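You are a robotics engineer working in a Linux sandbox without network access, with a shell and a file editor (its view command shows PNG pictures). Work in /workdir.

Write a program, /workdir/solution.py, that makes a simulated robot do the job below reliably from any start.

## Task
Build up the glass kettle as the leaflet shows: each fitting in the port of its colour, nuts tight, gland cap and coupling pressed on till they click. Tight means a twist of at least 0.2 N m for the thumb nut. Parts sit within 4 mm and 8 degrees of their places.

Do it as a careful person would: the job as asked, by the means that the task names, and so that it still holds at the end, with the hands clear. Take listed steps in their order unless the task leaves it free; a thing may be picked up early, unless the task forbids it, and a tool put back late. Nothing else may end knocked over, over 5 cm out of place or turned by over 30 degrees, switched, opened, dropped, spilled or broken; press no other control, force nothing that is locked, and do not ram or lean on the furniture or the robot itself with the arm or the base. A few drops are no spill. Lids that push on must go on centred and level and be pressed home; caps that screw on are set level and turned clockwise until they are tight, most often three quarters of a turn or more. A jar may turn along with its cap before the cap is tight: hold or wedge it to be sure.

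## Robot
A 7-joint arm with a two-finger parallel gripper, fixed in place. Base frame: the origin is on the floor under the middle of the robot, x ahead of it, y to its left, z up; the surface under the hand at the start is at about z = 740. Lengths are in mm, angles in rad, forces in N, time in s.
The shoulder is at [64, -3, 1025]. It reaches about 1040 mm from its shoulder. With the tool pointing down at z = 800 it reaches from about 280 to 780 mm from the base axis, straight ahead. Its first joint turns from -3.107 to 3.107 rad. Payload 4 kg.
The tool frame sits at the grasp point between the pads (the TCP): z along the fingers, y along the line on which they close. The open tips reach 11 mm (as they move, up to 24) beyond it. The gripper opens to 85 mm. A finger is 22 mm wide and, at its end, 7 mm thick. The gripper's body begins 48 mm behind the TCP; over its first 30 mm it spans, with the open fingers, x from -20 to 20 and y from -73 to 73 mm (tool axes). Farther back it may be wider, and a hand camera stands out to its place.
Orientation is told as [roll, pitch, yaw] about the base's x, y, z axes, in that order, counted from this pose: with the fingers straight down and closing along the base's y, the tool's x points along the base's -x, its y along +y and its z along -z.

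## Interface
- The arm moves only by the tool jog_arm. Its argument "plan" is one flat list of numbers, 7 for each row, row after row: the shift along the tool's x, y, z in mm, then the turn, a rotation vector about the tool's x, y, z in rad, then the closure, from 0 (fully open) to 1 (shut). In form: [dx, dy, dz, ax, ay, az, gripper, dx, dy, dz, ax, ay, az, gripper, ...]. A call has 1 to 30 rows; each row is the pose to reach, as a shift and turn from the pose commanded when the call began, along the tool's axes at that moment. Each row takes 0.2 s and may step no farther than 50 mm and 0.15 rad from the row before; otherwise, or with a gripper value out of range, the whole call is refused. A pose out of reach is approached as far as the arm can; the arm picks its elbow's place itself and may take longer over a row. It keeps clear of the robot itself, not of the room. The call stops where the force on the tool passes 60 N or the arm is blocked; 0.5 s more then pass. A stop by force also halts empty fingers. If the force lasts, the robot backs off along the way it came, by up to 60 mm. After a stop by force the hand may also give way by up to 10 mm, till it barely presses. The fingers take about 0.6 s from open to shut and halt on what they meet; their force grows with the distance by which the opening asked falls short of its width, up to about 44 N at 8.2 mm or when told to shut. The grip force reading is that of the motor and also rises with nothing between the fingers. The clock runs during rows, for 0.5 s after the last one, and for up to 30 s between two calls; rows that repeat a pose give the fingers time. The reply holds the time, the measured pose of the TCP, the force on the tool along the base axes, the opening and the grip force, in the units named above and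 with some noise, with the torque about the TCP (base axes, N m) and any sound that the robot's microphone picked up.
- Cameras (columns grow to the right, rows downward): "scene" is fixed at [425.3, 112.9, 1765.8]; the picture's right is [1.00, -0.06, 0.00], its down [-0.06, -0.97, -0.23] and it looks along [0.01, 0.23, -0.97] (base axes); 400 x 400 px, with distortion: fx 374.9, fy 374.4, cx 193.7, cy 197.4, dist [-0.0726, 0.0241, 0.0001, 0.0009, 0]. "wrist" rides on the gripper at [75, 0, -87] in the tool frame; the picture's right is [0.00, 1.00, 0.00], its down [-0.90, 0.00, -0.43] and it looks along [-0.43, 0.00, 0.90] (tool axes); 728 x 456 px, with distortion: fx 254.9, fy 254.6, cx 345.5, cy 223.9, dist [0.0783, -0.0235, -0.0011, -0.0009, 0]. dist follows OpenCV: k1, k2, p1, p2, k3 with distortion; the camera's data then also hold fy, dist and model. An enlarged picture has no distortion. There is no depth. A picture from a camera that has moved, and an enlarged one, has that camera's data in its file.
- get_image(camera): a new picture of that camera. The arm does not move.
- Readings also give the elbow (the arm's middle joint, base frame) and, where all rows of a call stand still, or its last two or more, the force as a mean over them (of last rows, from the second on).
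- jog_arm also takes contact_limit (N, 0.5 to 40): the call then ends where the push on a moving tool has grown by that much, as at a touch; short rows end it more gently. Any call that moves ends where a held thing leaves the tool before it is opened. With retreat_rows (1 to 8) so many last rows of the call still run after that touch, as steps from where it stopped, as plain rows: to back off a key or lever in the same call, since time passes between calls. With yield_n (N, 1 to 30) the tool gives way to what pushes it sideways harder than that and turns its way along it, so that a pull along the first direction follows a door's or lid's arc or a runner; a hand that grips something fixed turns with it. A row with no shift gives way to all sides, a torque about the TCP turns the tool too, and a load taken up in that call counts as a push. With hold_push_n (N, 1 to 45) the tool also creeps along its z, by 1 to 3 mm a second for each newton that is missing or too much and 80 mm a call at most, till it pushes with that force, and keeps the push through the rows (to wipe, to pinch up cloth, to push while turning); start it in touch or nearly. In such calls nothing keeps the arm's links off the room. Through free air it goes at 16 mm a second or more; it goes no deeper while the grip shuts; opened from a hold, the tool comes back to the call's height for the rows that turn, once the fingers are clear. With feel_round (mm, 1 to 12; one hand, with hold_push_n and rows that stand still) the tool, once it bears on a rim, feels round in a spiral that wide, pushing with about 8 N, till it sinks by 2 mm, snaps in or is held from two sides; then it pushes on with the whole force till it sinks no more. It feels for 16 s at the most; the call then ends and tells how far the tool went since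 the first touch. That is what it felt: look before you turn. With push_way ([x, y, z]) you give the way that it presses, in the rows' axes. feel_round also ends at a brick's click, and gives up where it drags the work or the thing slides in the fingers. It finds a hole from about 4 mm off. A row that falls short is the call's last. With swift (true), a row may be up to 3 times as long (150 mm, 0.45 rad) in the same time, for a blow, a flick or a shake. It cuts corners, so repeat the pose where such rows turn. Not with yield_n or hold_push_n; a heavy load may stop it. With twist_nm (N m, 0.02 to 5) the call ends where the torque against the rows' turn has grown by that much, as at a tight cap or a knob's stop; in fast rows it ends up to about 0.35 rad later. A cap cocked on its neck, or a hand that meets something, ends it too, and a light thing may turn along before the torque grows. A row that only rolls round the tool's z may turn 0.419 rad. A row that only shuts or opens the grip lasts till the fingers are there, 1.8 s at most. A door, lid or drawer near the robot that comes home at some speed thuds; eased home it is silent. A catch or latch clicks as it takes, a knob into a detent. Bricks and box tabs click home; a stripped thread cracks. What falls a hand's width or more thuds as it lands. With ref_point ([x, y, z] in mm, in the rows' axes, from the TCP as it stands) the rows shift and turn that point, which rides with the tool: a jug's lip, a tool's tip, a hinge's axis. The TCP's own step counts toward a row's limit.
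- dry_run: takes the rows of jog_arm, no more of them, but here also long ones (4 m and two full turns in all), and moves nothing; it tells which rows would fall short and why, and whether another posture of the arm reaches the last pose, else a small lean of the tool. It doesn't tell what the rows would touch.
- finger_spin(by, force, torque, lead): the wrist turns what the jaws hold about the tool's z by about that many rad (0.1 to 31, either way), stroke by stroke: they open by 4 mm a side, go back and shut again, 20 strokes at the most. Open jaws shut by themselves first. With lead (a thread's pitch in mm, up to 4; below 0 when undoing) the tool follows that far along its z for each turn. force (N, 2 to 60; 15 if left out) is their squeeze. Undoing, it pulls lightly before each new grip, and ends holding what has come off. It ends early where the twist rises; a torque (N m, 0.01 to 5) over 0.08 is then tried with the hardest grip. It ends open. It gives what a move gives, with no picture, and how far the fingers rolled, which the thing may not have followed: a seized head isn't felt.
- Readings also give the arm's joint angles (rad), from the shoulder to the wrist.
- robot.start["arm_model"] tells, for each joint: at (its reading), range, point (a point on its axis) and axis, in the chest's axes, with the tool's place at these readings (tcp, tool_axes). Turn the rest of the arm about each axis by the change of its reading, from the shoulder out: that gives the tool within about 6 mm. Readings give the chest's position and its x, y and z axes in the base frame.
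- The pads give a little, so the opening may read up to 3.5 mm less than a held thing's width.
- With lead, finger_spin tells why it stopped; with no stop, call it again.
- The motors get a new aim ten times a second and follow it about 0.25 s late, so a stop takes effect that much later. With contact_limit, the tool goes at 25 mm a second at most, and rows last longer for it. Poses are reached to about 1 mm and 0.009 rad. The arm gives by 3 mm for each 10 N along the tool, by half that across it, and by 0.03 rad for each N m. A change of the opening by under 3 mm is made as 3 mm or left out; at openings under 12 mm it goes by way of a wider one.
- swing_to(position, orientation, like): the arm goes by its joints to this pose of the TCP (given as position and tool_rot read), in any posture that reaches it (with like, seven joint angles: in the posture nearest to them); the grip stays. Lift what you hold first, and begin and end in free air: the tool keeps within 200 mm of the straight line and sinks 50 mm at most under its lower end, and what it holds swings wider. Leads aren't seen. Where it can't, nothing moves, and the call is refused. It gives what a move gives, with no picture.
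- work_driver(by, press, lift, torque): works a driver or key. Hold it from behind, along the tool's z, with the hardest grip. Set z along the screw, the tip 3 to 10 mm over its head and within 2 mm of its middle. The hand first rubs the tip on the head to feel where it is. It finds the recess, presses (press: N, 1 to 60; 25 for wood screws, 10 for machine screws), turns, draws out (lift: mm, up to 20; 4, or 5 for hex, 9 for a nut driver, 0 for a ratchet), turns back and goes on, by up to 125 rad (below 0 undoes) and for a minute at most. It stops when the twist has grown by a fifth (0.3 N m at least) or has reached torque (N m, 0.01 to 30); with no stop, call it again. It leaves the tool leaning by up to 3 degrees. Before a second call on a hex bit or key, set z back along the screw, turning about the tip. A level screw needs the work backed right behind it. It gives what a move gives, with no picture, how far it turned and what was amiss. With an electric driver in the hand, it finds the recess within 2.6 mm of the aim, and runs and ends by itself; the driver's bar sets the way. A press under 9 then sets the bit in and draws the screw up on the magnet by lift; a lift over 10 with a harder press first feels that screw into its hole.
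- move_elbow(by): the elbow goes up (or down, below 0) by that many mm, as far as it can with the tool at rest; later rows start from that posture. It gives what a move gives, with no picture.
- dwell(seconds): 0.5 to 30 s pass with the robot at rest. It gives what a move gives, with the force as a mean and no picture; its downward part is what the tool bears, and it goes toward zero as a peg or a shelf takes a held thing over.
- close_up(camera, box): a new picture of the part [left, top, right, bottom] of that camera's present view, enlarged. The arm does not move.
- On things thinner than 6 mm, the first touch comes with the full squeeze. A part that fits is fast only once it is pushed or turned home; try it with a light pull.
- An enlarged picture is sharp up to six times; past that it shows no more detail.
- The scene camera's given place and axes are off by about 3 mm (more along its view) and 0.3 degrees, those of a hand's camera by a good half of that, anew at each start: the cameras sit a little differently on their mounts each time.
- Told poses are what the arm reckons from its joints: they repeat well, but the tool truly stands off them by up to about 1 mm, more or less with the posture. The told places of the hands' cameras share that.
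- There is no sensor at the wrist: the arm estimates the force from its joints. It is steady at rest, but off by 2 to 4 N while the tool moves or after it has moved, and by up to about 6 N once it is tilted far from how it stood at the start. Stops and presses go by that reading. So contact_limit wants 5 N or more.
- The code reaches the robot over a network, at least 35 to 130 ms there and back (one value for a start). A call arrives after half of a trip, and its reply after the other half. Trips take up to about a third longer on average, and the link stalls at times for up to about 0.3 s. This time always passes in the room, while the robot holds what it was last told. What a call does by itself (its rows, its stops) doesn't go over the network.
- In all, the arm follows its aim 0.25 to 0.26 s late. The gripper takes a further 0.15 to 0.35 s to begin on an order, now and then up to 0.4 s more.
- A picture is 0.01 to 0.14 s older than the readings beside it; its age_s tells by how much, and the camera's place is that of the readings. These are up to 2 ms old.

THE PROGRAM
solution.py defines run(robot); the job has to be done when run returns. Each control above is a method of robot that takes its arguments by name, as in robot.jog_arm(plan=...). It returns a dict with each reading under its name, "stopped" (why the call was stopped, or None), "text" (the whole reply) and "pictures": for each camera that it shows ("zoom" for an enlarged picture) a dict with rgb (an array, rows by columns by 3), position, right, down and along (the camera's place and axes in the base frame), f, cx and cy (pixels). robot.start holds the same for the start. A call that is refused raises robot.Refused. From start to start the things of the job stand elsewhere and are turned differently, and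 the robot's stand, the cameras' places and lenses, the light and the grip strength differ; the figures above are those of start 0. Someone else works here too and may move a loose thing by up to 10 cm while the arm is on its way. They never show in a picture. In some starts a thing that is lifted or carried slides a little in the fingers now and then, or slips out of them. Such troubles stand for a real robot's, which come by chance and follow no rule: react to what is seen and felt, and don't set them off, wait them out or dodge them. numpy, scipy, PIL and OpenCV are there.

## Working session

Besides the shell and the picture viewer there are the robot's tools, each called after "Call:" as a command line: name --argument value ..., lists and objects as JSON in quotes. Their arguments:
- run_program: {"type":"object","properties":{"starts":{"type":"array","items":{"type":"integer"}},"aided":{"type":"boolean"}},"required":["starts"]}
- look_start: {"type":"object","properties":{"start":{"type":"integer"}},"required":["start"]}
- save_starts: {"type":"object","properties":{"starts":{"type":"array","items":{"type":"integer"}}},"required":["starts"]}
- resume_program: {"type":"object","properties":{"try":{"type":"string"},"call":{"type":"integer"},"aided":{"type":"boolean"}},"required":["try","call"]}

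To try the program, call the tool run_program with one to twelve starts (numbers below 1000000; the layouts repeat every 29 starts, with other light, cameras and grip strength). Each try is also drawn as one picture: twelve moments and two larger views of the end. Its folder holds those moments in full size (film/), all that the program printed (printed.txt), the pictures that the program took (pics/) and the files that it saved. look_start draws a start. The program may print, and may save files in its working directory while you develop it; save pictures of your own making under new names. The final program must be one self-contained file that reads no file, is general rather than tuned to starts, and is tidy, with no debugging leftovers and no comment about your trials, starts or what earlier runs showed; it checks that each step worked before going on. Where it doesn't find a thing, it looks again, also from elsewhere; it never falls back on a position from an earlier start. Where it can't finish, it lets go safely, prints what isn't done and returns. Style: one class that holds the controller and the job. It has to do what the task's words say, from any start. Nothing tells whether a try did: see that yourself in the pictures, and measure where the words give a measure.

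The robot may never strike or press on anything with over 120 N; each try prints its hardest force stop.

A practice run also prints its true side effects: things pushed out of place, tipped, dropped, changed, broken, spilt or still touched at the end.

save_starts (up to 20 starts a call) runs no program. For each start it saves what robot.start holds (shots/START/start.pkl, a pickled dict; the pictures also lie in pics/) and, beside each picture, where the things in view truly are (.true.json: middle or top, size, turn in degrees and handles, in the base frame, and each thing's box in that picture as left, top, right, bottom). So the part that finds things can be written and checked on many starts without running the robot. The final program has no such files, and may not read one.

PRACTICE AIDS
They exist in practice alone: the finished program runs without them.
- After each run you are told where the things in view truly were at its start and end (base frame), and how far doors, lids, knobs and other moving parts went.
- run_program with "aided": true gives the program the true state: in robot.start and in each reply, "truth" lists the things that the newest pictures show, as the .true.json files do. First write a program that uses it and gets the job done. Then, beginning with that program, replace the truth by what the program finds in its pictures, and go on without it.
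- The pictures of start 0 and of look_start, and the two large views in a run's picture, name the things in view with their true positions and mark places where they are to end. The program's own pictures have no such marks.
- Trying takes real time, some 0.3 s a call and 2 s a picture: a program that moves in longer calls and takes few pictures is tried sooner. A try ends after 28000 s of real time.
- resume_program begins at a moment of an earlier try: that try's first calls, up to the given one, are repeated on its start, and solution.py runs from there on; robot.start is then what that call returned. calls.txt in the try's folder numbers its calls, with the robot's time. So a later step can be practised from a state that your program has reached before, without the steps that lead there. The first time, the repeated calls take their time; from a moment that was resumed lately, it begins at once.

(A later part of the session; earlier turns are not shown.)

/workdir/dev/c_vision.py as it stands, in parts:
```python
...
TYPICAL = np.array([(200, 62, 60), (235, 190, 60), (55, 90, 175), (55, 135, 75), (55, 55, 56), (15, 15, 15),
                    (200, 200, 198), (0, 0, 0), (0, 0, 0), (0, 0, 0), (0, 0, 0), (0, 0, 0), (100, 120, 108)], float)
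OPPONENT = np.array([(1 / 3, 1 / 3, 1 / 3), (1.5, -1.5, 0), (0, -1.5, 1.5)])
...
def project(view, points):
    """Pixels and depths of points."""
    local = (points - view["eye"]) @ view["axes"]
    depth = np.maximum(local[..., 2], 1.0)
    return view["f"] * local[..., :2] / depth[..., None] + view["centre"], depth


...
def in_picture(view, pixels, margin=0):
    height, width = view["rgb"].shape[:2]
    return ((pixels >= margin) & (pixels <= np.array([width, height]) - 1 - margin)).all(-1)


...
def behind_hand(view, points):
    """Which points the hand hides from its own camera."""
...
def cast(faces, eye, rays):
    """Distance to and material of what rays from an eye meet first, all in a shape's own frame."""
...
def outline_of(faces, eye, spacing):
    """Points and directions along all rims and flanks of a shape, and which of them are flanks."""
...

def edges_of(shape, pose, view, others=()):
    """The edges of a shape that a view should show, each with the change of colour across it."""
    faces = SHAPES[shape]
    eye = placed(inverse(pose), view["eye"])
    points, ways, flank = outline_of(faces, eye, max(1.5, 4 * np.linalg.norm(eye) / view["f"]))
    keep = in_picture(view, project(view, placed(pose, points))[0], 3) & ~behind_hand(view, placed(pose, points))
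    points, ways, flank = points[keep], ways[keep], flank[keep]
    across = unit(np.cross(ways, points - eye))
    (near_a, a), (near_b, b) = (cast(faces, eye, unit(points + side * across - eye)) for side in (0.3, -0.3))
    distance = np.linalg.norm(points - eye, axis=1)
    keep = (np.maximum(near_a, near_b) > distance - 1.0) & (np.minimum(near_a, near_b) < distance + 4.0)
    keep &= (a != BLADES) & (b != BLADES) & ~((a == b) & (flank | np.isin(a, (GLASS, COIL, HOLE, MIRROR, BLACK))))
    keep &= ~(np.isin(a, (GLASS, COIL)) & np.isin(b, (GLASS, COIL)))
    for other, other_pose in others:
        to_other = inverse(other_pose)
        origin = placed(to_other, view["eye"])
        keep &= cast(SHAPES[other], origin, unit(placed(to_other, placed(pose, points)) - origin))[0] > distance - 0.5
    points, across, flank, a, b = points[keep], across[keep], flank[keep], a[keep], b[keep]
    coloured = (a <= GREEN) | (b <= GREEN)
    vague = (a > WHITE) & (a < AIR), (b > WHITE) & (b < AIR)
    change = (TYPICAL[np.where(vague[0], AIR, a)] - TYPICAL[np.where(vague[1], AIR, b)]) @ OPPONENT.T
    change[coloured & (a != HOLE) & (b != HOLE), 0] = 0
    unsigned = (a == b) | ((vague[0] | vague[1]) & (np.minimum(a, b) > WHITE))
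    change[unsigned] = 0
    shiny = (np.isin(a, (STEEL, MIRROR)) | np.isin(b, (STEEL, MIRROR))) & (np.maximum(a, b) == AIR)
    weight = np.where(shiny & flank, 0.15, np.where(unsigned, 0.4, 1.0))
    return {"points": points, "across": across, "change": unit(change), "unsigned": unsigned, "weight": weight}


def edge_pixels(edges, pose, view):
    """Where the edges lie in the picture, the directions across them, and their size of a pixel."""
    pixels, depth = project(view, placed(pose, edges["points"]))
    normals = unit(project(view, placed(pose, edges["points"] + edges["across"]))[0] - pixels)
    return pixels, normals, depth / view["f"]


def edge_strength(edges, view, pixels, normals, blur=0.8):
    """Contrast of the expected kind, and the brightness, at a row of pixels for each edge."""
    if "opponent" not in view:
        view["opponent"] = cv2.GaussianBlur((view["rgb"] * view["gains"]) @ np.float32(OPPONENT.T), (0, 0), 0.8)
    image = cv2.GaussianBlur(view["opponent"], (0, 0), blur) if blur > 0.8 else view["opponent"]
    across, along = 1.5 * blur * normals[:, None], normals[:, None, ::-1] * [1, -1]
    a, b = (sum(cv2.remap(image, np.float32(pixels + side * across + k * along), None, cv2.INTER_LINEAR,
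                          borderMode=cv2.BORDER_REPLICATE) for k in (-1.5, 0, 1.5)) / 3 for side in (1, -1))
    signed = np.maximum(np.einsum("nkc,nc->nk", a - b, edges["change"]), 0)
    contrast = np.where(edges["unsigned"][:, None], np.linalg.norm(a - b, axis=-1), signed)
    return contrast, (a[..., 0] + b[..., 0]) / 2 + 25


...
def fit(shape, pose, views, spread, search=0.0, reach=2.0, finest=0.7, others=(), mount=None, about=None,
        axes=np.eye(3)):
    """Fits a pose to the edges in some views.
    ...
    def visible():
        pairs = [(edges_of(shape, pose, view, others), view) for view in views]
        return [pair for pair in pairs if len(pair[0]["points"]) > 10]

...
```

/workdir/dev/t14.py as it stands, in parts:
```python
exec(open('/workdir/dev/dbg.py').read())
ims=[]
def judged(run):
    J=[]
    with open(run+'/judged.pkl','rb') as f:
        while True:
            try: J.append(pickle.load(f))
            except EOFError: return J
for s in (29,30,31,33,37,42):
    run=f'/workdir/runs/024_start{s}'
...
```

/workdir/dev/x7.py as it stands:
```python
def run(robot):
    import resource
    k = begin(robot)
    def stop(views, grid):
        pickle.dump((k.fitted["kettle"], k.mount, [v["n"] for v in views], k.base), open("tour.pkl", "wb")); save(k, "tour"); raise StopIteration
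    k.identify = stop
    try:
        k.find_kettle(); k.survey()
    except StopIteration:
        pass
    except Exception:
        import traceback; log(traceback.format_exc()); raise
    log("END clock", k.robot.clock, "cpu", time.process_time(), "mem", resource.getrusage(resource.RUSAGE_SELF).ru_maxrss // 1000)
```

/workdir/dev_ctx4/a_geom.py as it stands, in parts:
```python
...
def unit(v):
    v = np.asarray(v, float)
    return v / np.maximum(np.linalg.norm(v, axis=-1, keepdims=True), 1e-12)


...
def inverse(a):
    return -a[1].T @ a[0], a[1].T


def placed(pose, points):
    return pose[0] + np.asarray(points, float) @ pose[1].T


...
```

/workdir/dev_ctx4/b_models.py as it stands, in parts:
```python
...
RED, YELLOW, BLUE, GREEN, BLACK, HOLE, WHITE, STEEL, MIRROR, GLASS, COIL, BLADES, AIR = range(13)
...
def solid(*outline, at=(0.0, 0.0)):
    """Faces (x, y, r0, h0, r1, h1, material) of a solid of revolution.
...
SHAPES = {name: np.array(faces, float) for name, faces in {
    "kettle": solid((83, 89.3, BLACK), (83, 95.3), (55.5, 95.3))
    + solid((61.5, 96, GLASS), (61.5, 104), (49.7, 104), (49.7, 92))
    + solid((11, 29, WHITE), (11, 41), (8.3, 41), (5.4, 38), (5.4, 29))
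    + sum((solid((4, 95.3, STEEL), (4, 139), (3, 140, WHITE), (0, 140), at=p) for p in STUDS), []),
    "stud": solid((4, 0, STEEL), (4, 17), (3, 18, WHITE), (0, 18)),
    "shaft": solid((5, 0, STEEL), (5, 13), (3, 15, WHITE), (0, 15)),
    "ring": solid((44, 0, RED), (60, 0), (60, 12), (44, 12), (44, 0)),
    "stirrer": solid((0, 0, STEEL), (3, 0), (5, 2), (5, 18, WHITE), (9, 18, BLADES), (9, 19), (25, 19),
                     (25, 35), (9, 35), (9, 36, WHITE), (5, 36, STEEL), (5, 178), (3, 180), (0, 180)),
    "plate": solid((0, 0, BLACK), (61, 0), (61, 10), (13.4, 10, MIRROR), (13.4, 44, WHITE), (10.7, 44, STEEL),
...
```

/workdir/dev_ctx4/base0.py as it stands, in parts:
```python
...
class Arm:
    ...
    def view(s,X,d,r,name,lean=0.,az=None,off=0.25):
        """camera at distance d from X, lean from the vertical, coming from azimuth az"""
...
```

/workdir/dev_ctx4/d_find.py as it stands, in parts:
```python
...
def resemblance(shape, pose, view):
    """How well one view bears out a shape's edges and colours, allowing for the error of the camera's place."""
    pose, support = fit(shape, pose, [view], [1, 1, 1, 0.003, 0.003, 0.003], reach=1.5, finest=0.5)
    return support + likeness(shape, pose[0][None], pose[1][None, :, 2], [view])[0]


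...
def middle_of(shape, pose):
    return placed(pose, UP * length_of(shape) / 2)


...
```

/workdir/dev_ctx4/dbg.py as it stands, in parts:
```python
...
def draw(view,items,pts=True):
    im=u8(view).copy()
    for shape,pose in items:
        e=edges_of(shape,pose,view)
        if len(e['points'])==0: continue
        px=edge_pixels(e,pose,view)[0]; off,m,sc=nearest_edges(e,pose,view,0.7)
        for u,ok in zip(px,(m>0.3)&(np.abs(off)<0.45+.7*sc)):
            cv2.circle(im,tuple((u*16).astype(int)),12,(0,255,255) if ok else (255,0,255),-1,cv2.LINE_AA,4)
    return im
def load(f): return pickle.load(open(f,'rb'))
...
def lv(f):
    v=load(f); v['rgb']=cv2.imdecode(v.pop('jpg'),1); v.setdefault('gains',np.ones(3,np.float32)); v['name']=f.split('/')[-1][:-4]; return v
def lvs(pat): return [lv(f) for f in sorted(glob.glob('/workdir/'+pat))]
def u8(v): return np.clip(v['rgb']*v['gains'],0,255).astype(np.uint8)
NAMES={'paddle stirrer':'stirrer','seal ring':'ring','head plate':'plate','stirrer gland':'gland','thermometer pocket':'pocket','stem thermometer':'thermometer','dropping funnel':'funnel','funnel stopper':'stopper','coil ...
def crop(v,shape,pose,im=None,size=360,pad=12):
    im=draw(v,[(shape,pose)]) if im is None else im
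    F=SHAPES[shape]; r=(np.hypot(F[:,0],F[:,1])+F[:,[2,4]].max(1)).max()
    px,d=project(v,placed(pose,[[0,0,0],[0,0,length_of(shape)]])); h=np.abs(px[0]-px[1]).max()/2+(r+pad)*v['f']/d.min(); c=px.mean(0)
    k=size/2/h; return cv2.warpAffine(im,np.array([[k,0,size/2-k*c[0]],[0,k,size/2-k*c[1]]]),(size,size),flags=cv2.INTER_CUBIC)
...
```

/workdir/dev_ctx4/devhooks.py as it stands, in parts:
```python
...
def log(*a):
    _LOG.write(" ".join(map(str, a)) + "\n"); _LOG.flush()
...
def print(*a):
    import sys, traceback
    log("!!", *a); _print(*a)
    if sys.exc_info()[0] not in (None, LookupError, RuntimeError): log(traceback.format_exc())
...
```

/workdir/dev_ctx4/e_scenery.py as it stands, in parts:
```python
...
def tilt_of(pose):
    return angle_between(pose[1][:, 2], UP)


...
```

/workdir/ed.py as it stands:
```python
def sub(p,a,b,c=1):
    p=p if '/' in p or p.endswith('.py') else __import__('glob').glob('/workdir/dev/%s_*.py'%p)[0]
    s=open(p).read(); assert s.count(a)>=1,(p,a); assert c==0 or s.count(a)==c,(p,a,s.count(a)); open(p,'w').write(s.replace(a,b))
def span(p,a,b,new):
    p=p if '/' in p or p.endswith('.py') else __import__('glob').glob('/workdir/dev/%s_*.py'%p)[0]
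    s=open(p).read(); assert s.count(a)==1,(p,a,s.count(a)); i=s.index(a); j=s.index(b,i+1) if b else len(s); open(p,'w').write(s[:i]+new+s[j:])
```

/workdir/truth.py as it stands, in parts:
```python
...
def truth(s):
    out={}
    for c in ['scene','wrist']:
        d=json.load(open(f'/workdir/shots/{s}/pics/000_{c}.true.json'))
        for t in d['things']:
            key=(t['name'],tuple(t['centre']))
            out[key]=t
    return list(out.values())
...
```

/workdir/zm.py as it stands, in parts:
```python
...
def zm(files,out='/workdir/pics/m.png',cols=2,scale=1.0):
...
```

```bash
cd /workdir && rm -rf runs/025_start*/pics runs/025_start*/state_*tour.pkl && sed -i 's/; save(k, "tour")//' dev/x7.py && python3 - <<'E'
from ed import *
# models
sub('b','''(5, 36, STEEL), (5, 178), (3, 180), (0, 180))''','''(5, 36, STEEL), (5, 174), (2.5, 180), (0, 180))''')
sub('b','''solid((0, 0, STEEL), (3, 0), (5, 2), (5, 18, WHITE), (9, 18, BLADES)''','''solid((0, 0, STEEL), (3.5, 0), (5, 1.5), (5, 18, WHITE), (9, 18, BLADES)''')
sub('b','''solid((5, 0, STEEL), (5, 13), (3, 15, WHITE), (0, 15))''','''solid((5, 0, STEEL), (5, 9), (2.5, 15, WHITE), (0, 15))''')
# greyness
span('c','def edges_of(','def edge_pixels','''def opponent_of(view):
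    """The picture as brightness, two colour differences and greyness, which highlights and shade leave alone."""
    if "opponent" not in view:
        rgb = cv2.GaussianBlur(view["rgb"] * view["gains"], (0, 0), 0.8)
        logs = np.log(rgb + 6)
        grey = -120 * np.hypot(logs[..., 0] - logs[..., 1] - 0.04, logs[..., 2] - logs[..., 1])
        view["opponent"] = np.dstack([rgb @ np.float32(OPPONENT.T), np.maximum(grey, -40)])
    return view["opponent"]


def sample(image, pixels):
    return cv2.remap(image, np.float32(pixels), None, cv2.INTER_LINEAR, borderMode=cv2.BORDER_REPLICATE)


def edges_of(shape, pose, view, others=()):
    """The edges of a shape that a view should show, each with the change of colour across it."""
    faces = SHAPES[shape]
    eye = placed(inverse(pose), view["eye"])
    points, ways, flank = outline_of(faces, eye, max(1.5, 4 * np.linalg.norm(eye) / view["f"]))
    keep = in_picture(view, project(view, placed(pose, points))[0], 3) & ~behind_hand(view, placed(pose, points))
    points, ways, flank = points[keep], ways[keep], flank[keep]
    across = unit(np.cross(ways, points - eye))
    (near_a, a), (near_b, b) = (cast(faces, eye, unit(points + side * across - eye)) for side in (0.3, -0.3))
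    distance = np.linalg.norm(points - eye, axis=1)
    keep = (np.maximum(near_a, near_b) > distance - 1.0) & (np.minimum(near_a, near_b) < distance + 4.0)
    keep &= (a != BLADES) & (b != BLADES) & ~((a == b) & (flank | np.isin(a, (GLASS, COIL, HOLE, MIRROR, BLACK))))
    keep &= ~(np.isin(a, (GLASS, COIL)) & np.isin(b, (GLASS, COIL)))
    for other, other_pose in others:
        to_other = inverse(other_pose)
        origin = placed(to_other, view["eye"])
        keep &= cast(SHAPES[other], origin, unit(placed(to_other, placed(pose, points)) - origin))[0] > distance - 0.5
    if keep.sum() <= 10:
        return None
    points, across, flank = points[keep], across[keep] * np.where(a > b, -1, 1)[keep, None], flank[keep]
    a, b = np.minimum(a, b)[keep], np.maximum(a, b)[keep]
    change = (TYPICAL[a] - TYPICAL[b]) @ OPPONENT.T
    change[(a <= GREEN) & (b != HOLE), 0] = 0
    change = np.c_[unit(change), np.zeros(len(a))]
    unsigned = (a == b) | (a > WHITE)
    shiny = np.isin(a, (STEEL, MIRROR)) & (b == AIR)
    weight = np.where(shiny & flank, 0.15, np.where(unsigned, 0.4, 1.0))
    beyond = sample(opponent_of(view), project(view, placed(pose, points - 3.5 * across))[0][None])[0]
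    sight = unit(eye)
    mirrors_ceiling = (sight * [1, 1, -1]) @ pose[1][2] > 0.3
    grey = (b == AIR) & (beyond[:, 3] < -15) & (np.isin(a, (GLASS, COIL)) | ((a == STEEL) & mirrors_ceiling))
    change[grey], unsigned[grey], weight[grey] = (0, 0, 0, 1), False, 1.0
    points = points + 0.4 * across * (grey & shiny & flank)[:, None]
    return {"points": points, "across": across, "change": change, "unsigned": unsigned, "weight": weight}


''')
span('c','    if "opponent" not in view:\n        view["opponent"] = cv2.GaussianBlur((view["rgb"] * view["gains"]) @','    return contrast,','''    image = cv2.GaussianBlur(opponent_of(view), (0, 0), blur) if blur > 0.8 else opponent_of(view)
    across, along = 1.5 * blur * normals[:, None], normals[:, None, ::-1] * [1, -1]
    a, b = (sum(sample(image, pixels + side * across + k * along) for k in (-1.5, 0, 1.5)) / 3 for side in (1, -1))
    signed = np.maximum(np.einsum("nkc,nc->nk", a - b, edges["change"]), 0)
    contrast = np.where(edges["unsigned"][:, None], np.linalg.norm((a - b)[..., :3], axis=-1), signed)
''')
sub('c','''if len(pair[0]["points"]) > 10]''','if pair[0]]')
sub('c','''(200, 200, 198), (0, 0, 0), (0, 0, 0), (0, 0, 0), (0, 0, 0), (0, 0, 0), (100, 120, 108)], float)''','''(200, 200, 198)] + 6 * [(100, 120, 108)], float)''')
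sub('dev/dbg.py',"if len(e['points'])==0: continue","if e is None: continue")
sub('dev/dbg.py',"def lvs(","""def judged(run):
    J=[]
    with open(run+'/judged.pkl','rb') as f:
        while True:
            try: J.append(pickle.load(f))
            except EOFError: return J
def lvs(""")
E
cat > dev/t15.py <<'E'
exec(open('/workdir/dev/dbg.py').read())
def measure(shape,pose,views,slack=5.,tilt=.05):
    spread=[slack,slack,slack,tilt,tilt,.002]
    pose=fit(shape,pose,views,spread,search=1.5*slack,reach=2.5,finest=1.0,axes=pose[1])[0]
    return fit(shape,pose,views,spread,reach=1.0,finest=.5,axes=pose[1])
ims=[]
for s in (29,30,31,33,37,42):
    run=f'/workdir/runs/024_start{s}'; J=judged(run)
    for T in truth(s%29):
        nm=NAMES.get(T['name'])
        if nm not in sys.argv[1:]: continue
        for j in [j for j in J if j[0]==nm and np.linalg.norm(middle_of(nm,j[3][1])-T['centre'])<15][:2]:
            vs=[lv(f'{run}/v{n:03d}.pkl') for n in j[2]]
            p,sup=measure(nm,j[1],vs)
            print(s,nm,j[2],'old',(middle_of(nm,j[3][1])-T['centre']).round(1),'%.1f'%(np.degrees(tilt_of(j[3][1]))-T['tilt']),'new',(middle_of(nm,p)-T['centre']).round(1),'%.1f'%(np.degrees(tilt_of(p))-T['tilt']),'sup %.2f merit %.2f -> %.2f'%(sup,j[3][0],np.mean([resemblance(nm,p,v) for v in vs])))
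            ims.append(crop(vs[-1],nm,p,size=440,pad=-5))
zm(ims[:12],cols=4,scale=1)
E
python3 dev/t15.py thermometer pocket funnel condenser;python3 dev/t15.py stirrer
```

```text
29 pocket [92, 117, 134] old [0.3 0.8 0.5] -0.4 new [0.3 0.8 0.5] -0.6 sup 0.44 merit 1.60 -> 1.31
29 pocket [820, 827, 829] old [ 0.4  0.4 -0.7] -0.3 new [ 0.   0.5 -0.7] -0.2 sup 0.41 merit 1.60 -> 1.32
29 thermometer [136, 147, 170] old [-0.3  0.8  1.7] 1.4 new [-0.3  0.7  0.9] 1.6 sup 0.34 merit 1.25 -> 1.08
29 thermometer [830, 834, 862] old [-0.4 -0.7 -0.1] 1.1 new [-0.6 -0.5  1.8] 1.8 sup 0.32 merit 1.32 -> 1.07
29 funnel [75, 84, 154] old [-1.2 -0.5  0.4] 0.4 new [-1.3 -0.5  0.3] 0.4 sup 0.59 merit 1.55 -> 1.33
29 funnel [816, 818, 846] old [-1.2 -0.7 -0.3] 0.8 new [-1.2 -0.7 -0.3] 0.8 sup 0.61 merit 1.52 -> 1.30
29 condenser [76, 155, 163] old [-0.6 -2.8  0.9] 0.0 new [-0.6 -3.5 -0.1] 0.5 sup 0.27 merit 0.96 -> 0.61
29 condenser [847, 853] old [-0.7 -3.8 -1. ] 0.0 new [-1.  -4.7  1.7] 0.5 sup 0.28 merit 1.07 -> 0.64
30 pocket [103, 123, 172] old [ 1.3 -0.4  0.7] -0.0 new [ 0.2 -0.8  0.8] 0.2 sup 0.35 merit 1.63 -> 1.40
30 pocket [861, 863] old [0.1 0.4 0.2] 0.2 new [0.3 0.4 0.5] 0.4 sup 0.52 merit 1.60 -> 1.29
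30 thermometer [942, 949, 966] old [3.1 4.5 0.1] 6.1 new [3.2 4.4 0.1] 6.1 sup 0.61 merit 1.08 -> 1.08
30 funnel [139, 152, 163] old [ 0.7 -0.2  0.2] 0.3 new [ 0.7 -0.2  0.1] 0.3 sup 0.62 merit 1.61 -> 1.39
30 condenser [70, 76, 140] old [ 2.3 -2.1  6.7] 0.0 new [-3.4  3.1 11. ] 0.7 sup 0.08 merit 0.57 -> 0.38
30 condenser [337, 340, 342] old [ 1.1 -3.4 13.8] 0.0 new [-2.9  2.7 26.6] 0.4 sup 0.07 merit 0.57 -> 0.37
31 pocket [162, 174, 195] old [-0.   0.1  0.9] 0.3 new [-0.1 -0.1  0.9] 0.1 sup 0.49 merit 1.59 -> 1.32
31 thermometer [121, 143, 209] old [-0.2  0.1 -0.8] -0.6 new [ 0.2  0.2 -1.8] -0.6 sup 0.48 merit 1.34 -> 1.33
31 funnel [89, 173, 183] old [-0.2  0.  -0.1] -0.2 new [-0.2  0.  -0.1] -0.2 sup 0.62 merit 1.69 -> 1.45
31 condenser [78, 90, 102] old [ 3.  -1.1  0.2] 0.0 new [ 2.9 -1.   0.2] 0.0 sup 0.27 merit 1.10 -> 0.72
33 pocket [95, 118, 139] old [ 0.7 -0.1  0.3] -0.6 new [ 0.5 -0.1  1.1] 0.6 sup 0.39 merit 1.54 -> 1.31
33 thermometer [99, 107, 124] old [ 0.3 -0.8  2.3] 2.7 new [ 0.4 -0.6  1.5] 2.7 sup 0.38 merit 1.29 -> 1.17
33 funnel [72, 83, 159] old [-0.3 -1.2 -0.6] 0.5 new [-0.3 -1.2 -0.7] 0.5 sup 0.58 merit 1.70 -> 1.43
33 condenser [74, 85, 96] old [-3.3 -3.4 -0.8] 0.1 new [-2.9 -3.1 -0.7] 0.1 sup 0.30 merit 1.06 -> 0.81
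37 pocket [117, 138, 206] old [-0.1 -0.7  0.3] 0.0 new [-1.8 -0.4  0.1] 2.7 sup 0.43 merit 1.29 -> 1.25
37 funnel [82, 95, 172] old [-0.2  0.1  1. ] 1.3 new [-0.2  0.1  1.1] 1.4 sup 0.52 merit 1.55 -> 1.33
37 condenser [96, 110, 158] old [-1.5 -1.2  0.9] 0.0 new [-1.4 -1.2  0.8] 0.1 sup 0.19 merit 0.92 -> 0.63
42 pocket [139, 156, 206] old [-0.3  2.1  0.8] 0.4 new [0.  2.2 1.1] 0.7 sup 0.40 merit 1.50 -> 1.29
42 thermometer [109, 125, 143] old [1.3 0.5 0.1] 1.4 new [0.6 1.2 0.4] 1.4 sup 0.29 merit 1.20 -> 1.12
42 funnel [77, 91, 174] old [0.  0.6 0.4] 1.7 new [-0.   0.6  0.5] 1.7 sup 0.43 merit 1.64 -> 1.41
42 condenser [165, 175, 188] old [-2.   2.5  0.3] 0.0 new [-2.1  2.8  0.6] 0.4 sup 0.22 merit 1.23 -> 0.72
29 stirrer [85, 93, 135] old [ 1.3 -1.4  1.1] 2.0 new [ 1.7 -0.8  0.7] 1.1 sup 0.43 merit 1.19 -> 1.13
29 stirrer [227, 229] old [-1.3 -1.3  3.2] 2.4 new [-1.4  0.9  0.3] -2.3 sup 0.51 merit 1.11 -> 1.05
30 stirrer [81, 104, 124] old [-1.1 -1.1  5.3] 3.1 new [ 1.1 -0.  -0.5] -0.5 sup 0.23 merit 0.94 -> 1.00
30 stirrer [221, 223] old [ 1.8 -3.8  1.8] 1.3 new [ 1.5 -0.6 -0.4] 1.4 sup 0.41 merit 1.10 -> 1.04
31 stirrer [91, 103, 115] old [-0.3 -0.4  5.1] 3.8 new [0.3 0.6 1. ] 0.2 sup 0.34 merit 0.99 -> 0.90
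31 stirrer [252, 254] old [-10.8   5.6  -2.8] 6.2 new [ 0.9 -1.   4.2] -0.1 sup 0.52 merit 0.70 -> 0.80
33 stirrer [86, 97, 140] old [-0.5 -1.1  5.5] 4.8 new [ 0.  -0.4  1.3] 0.8 sup 0.38 merit 1.18 -> 1.05
33 stirrer [243, 245] old [-2.6  2.   6.5] 5.5 new [ 1.5 -0.7 -0.2] 5.9 sup 0.52 merit 1.04 -> 1.01
37 stirrer [111, 118, 139] old [0.1 1.9 2.5] 0.6 new [0.9 0.2 0.3] 0.7 sup 0.28 merit 1.16 -> 1.10
37 stirrer [254, 256] old [ 1.8 -4.9  2.3] 0.8 new [0.2 0.6 2. ] 2.3 sup 0.37 merit 0.85 -> 0.91
42 stirrer [105, 121, 140] old [-0.4  0.4  5.1] 2.5 new [-0.1  0.4  2.9] -0.2 sup 0.29 merit 1.13 -> 1.10
42 stirrer [245, 247] old [-0.2 -1.5 -0.6] 4.6 new [-1.4  1.   3.2] 1.9 sup 0.46 merit 0.81 -> 0.89
```

```bash
cd /workdir && ls && wc -l dev/[a-h]_*.py
```

```text
L
S
build.py
dev
dev_ctx2
dev_ctx3
dev_ctx4
ed.py
log.txt
mont.py
pics
runs
shots
solution.py
start0
truth.py
zm.py
   89 dev/a_geom.py
  121 dev/b_models.py
  371 dev/c_vision.py
  223 dev/d_find.py
  159 dev/e_scenery.py
  257 dev/f_arm.py
  186 dev/g_look.py
  387 dev/h_job.py
 1793 total
```

```bash
cd /workdir && cat dev/a_geom.py dev/b_models.py
```

```text
"""Builds up the glass kettle in the order of its leaflet.

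Every part is described as one or more solids of revolution. The hand camera finds the parts by
their colours and measures them by fitting their edges, on the bench, in the fingers and in place.
Lengths are in mm, angles in rad; a pose is a pair (origin, axes) in the base frame.
"""
import contextlib
import itertools
from functools import lru_cache

import cv2
import numpy as np
from scipy import ndimage
from scipy.spatial import cKDTree
from scipy.spatial.transform import Rotation

UP = np.array([0.0, 0.0, 1.0])
TOOL_DOWN = np.diag([-1.0, 1.0, -1.0])
TABLE_Z = 740.0
CAMERA_AT = np.array([75.0, 0.0, -87.5])
CAMERA_LEAN = 0.4454
WRIST_LENGTH = 310.0
OPEN = 85.0


# ---------------------------------------------------------------- geometry

def unit(v):
    v = np.asarray(v, float)
    return v / np.maximum(np.linalg.norm(v, axis=-1, keepdims=True), 1e-12)


def turn(vector):
    """Rotation matrices for rotation vectors."""
    return Rotation.from_rotvec(np.array(vector, float)).as_matrix()


def turn_of(matrix):
    """Rotation vectors for rotation matrices."""
    return Rotation.from_matrix(matrix).as_rotvec()


def heading(angle):
    return np.stack([np.cos(angle), np.sin(angle), np.zeros_like(angle)], -1)


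def azimuth(v):
    return np.arctan2(v[1], v[0])


def wrap(angle):
    return (angle + np.pi) % (2 * np.pi) - np.pi


def angle_between(a, b):
    return np.arccos(np.clip(unit(a) @ unit(b), -1, 1))


def frame(z, x=(0.8, 0.6, 0.01)):
    """Axes with the given z, and x as near to the given one as can be."""
    z = unit(z)
    y = unit(np.cross(z, x))
    return np.stack([np.cross(y, z), y, z], -1)


def tool_down(yaw, lean=0.0):
    """Tool axes with the fingers down; the camera is on the side opposite to yaw."""
    return turn(UP * yaw) @ TOOL_DOWN @ turn([0, lean, 0])


def compose(a, b):
    return a[0] + a[1] @ b[0], a[1] @ b[1]


def inverse(a):
    return -a[1].T @ a[0], a[1].T


def placed(pose, points):
    return pose[0] + np.asarray(points, float) @ pose[1].T


def sphere(count):
    """Evenly spread directions."""
    k = np.arange(count) + 0.5
    z = 1 - 2 * k / count
    return heading(k * np.pi * (3 - 5 ** 0.5)) * np.sqrt(1 - z * z)[:, None] + z[:, None] * UP


# ---------------------------------------------------------------- the parts and the hand

RED, YELLOW, BLUE, GREEN, BLACK, HOLE, WHITE, STEEL, MIRROR, GLASS, COIL, BLADES, AIR = range(13)

STUD_CIRCLE, STUD_TOP = 72.0, 140.0
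STUDS = STUD_CIRCLE * heading(np.radians([90.0, 210.0, 330.0]))
PORTS = dict(zip((RED, YELLOW, BLUE), 37.0 * heading(np.radians([270.0, 30.0, 150.0]))))


def solid(*outline, at=(0.0, 0.0)):
    """Faces (x, y, r0, h0, r1, h1, material) of a solid of revolution.

    The outline lists radius and height, and the material wherever it changes.
    """
    faces, material = [], None
    for a, b in zip(outline, outline[1:]):
        material = a[2] if len(a) > 2 else material
        faces.append((at[0], at[1], a[0], a[1], b[0], b[1] + 0.01 * (a[1] == b[1]), material))
    return faces


SHAPES = {name: np.array(faces, float) for name, faces in {
    "kettle": solid((83, 89.3, BLACK), (83, 95.3), (55.5, 95.3))
    + solid((61.5, 96, GLASS), (61.5, 104), (49.7, 104), (49.7, 92))
    + solid((11, 29, WHITE), (11, 41), (8.3, 41), (5.4, 38), (5.4, 29))
    + sum((solid((4, 95.3, STEEL), (4, 139), (3, 140, WHITE), (0, 140), at=p) for p in STUDS), []),
    "stud": solid((4, 0, STEEL), (4, 17), (3, 18, WHITE), (0, 18)),
    "shaft": solid((5, 0, STEEL), (5, 9), (2.5, 15, WHITE), (0, 15)),
    "ring": solid((44, 0, RED), (60, 0), (60, 12), (44, 12), (44, 0)),
    "stirrer": solid((0, 0, STEEL), (3.5, 0), (5, 1.5), (5, 18, WHITE), (9, 18, BLADES), (9, 19), (25, 19),
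                     (25, 35), (9, 35), (9, 36, WHITE), (5, 36, STEEL), (5, 174), (2.5, 180), (0, 180)),
    "plate": solid((0, 0, BLACK), (61, 0), (61, 10), (13.4, 10, MIRROR), (13.4, 44, WHITE), (10.7, 44, STEEL),
                   (9.4, 42.8, HOLE), (9.4, 0))
    + sum((solid((4.8, 0, BLACK), (11, 0), (11, 10), (4.8, 10, HOLE), (4.8, 0), (0, 0), at=p)
           for p in STUDS), [])
    + sum((solid((13.4, 10, colour), (13.4, 26), (10.7, 26), (9.4, 24.8), (9.4, 10.1, HOLE), (0, 10.1), at=p)
           for colour, p in PORTS.items()), []),
    "nut": solid((4.1, 0, WHITE), (8, 0, MIRROR), (8, 5, WHITE), (12.4, 5, MIRROR), (12.4, 17, WHITE),
                 (4.1, 17, HOLE), (4.1, 0)),
    "gland": solid((5.4, 0, WHITE), (7.5, 0), (9, 2), (9, 21), (13, 21), (13, 37), (8.6, 37), (8.6, 45),
                   (7.7, 46), (5.4, 46, HOLE), (5.4, 0)),
    "cap": solid((9, 0, BLACK), (13, 0), (13, 13), (12, 14), (5.3, 14, HOLE), (5.3, 10), (9, 10), (9, 0)),
    "coupling": solid((5.2, 15, HOLE), (5.2, 0, GREEN), (11, 0), (11, 22), (0, 22)),
    "pocket": solid((0, 0, STEEL), (3, 0), (5, 2), (5, 46), (7, 46), (9, 49), (9, 68, RED), (12, 68),
                    (12, 84), (4.5, 84), (3, 82, HOLE), (3, 70), (0, 70)),
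    "thermometer": solid((0, 0, STEEL), (0.7, 0), (2.5, 4), (2.5, 72), (8, 72), (8, 78), (16, 78), (17, 79),
                         (17, 89), (16, 90, WHITE), (0, 90)),
    "funnel": solid((0, 0, GLASS), (2.5, 0), (4, 12), (7, 12), (9, 15), (9, 34, YELLOW), (12, 34), (12, 43),
                    (6, 43, GLASS), (6, 60), (17, 72), (17, 103), (12, 111), (12, 129), (8.3, 129), (8.3, 111))
    + sum((solid((17.3, h - 0.4, YELLOW), (17.3, h + 0.8)) for h in (78, 86, 94, 102)), []),
    "stopper": solid((0, 0, YELLOW), (5.5, 0), (7, 2), (7, 14), (11, 14), (11, 28), (9.5, 30), (0, 30)),
    "condenser": solid((6, 0, GLASS), (7, 0), (9, 3), (9, 22, BLUE), (12, 22), (12, 31), (8, 31, GLASS),
                       (16, 38, COIL), (16, 102, GLASS), (12, 107), (12, 126), (8.3, 126), (8.3, 107)),
    "nozzle": solid((2, 0, BLUE), (5.5, 0), (7, 2), (7, 14), (11, 14), (11, 27), (9.2, 29), (4.7, 29),
                    (4.7, 45.5), (3, 49), (2, 49, HOLE), (2, 0)),
}.items()}


def shape_of(name):
    return name.split()[0]


def length_of(shape):
    return round(SHAPES[shape][:, [3, 5]].max(), 1)


def finger_reach(width):
    """How far the finger tips stand beyond the TCP at an opening."""
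    return np.sqrt(57.5 ** 2 - (width / 2 - 5.7) ** 2) - 33.0


def hand_boxes(width):
    """The fingers, palm, camera and wrist as boxes (low corner, high corner) in the tool frame."""
    w, tip, boxes = width / 2, finger_reach(width), []
    for half, thick, near, far in ((11, 8, 0, 38), (8, 14.5, 5, 38), (14, 25, 38, 47), (19.5, 32, 47, 75)):
        boxes += [((-half, w, tip - far), (half, w + thick, tip - near)),
                  ((-half, -w - thick, tip - far), (half, -w, tip - near))]
    return np.array(boxes + [((-20, -73, -104), (20, 73, -48)), ((-38, -38, -260), (38, 38, -103)),
                             ((-55, -20, -121), (-30, 20, -84)), ((38, -14, -125), (98, 14, -84)),
                             ((35, -48, -168), (78, 48, -138)), ((-58, -58, -365), (58, 58, -250))], float)


FINGERS_AND_PALM = slice(9)


def body_of(shape):
    """The faces of a shape, for the kettle with a wall round its stand."""
    return np.vstack([SHAPES[shape]] + [(0, 0, 83, 0, 83, 89, GLASS)] * (shape == "kettle"))


@lru_cache(maxsize=None)
def surface_of(shape):
    """Points a few mm apart all over a shape."""
    points = []
    for x, y, r0, h0, r1, h1, _ in body_of(shape):
        for share in np.linspace(0, 1, int(np.hypot(r1 - r0, h1 - h0) / 6) + 2):
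            r, h = r0 + share * (r1 - r0), h0 + share * (h1 - h0)
            count = 4 * int(np.clip(r, 2, 5 + r / 5))
            points.append([x, y, h] + r * heading(np.arange(count) * 2 * np.pi / count))
    return np.unique(np.vstack(points).round(1), axis=0)


def box_of(shape):
    return np.array([(surface_of(shape).min(0), surface_of(shape).max(0))])


def gap_between(boxes, points, cap=40.0):
    """The least gap between boxes and points; below zero where they overlap."""
    points = points[((points > boxes[:, 0].min(0) - cap) & (points < boxes[:, 1].max(0) + cap)).all(1)][:, None]
    return np.maximum(boxes[:, 0] - points, points - boxes[:, 1]).max(-1).min(initial=cap)


def height_of(pose, boxes):
    """How far boxes at a pose keep above the table."""
    return pose[0][2] + (boxes * pose[1][2]).min(1).sum(-1).min() - TABLE_Z


def clearance(pose, boxes, points):
    return min(gap_between(boxes, (points - pose[0]) @ pose[1]), height_of(pose, boxes))
```

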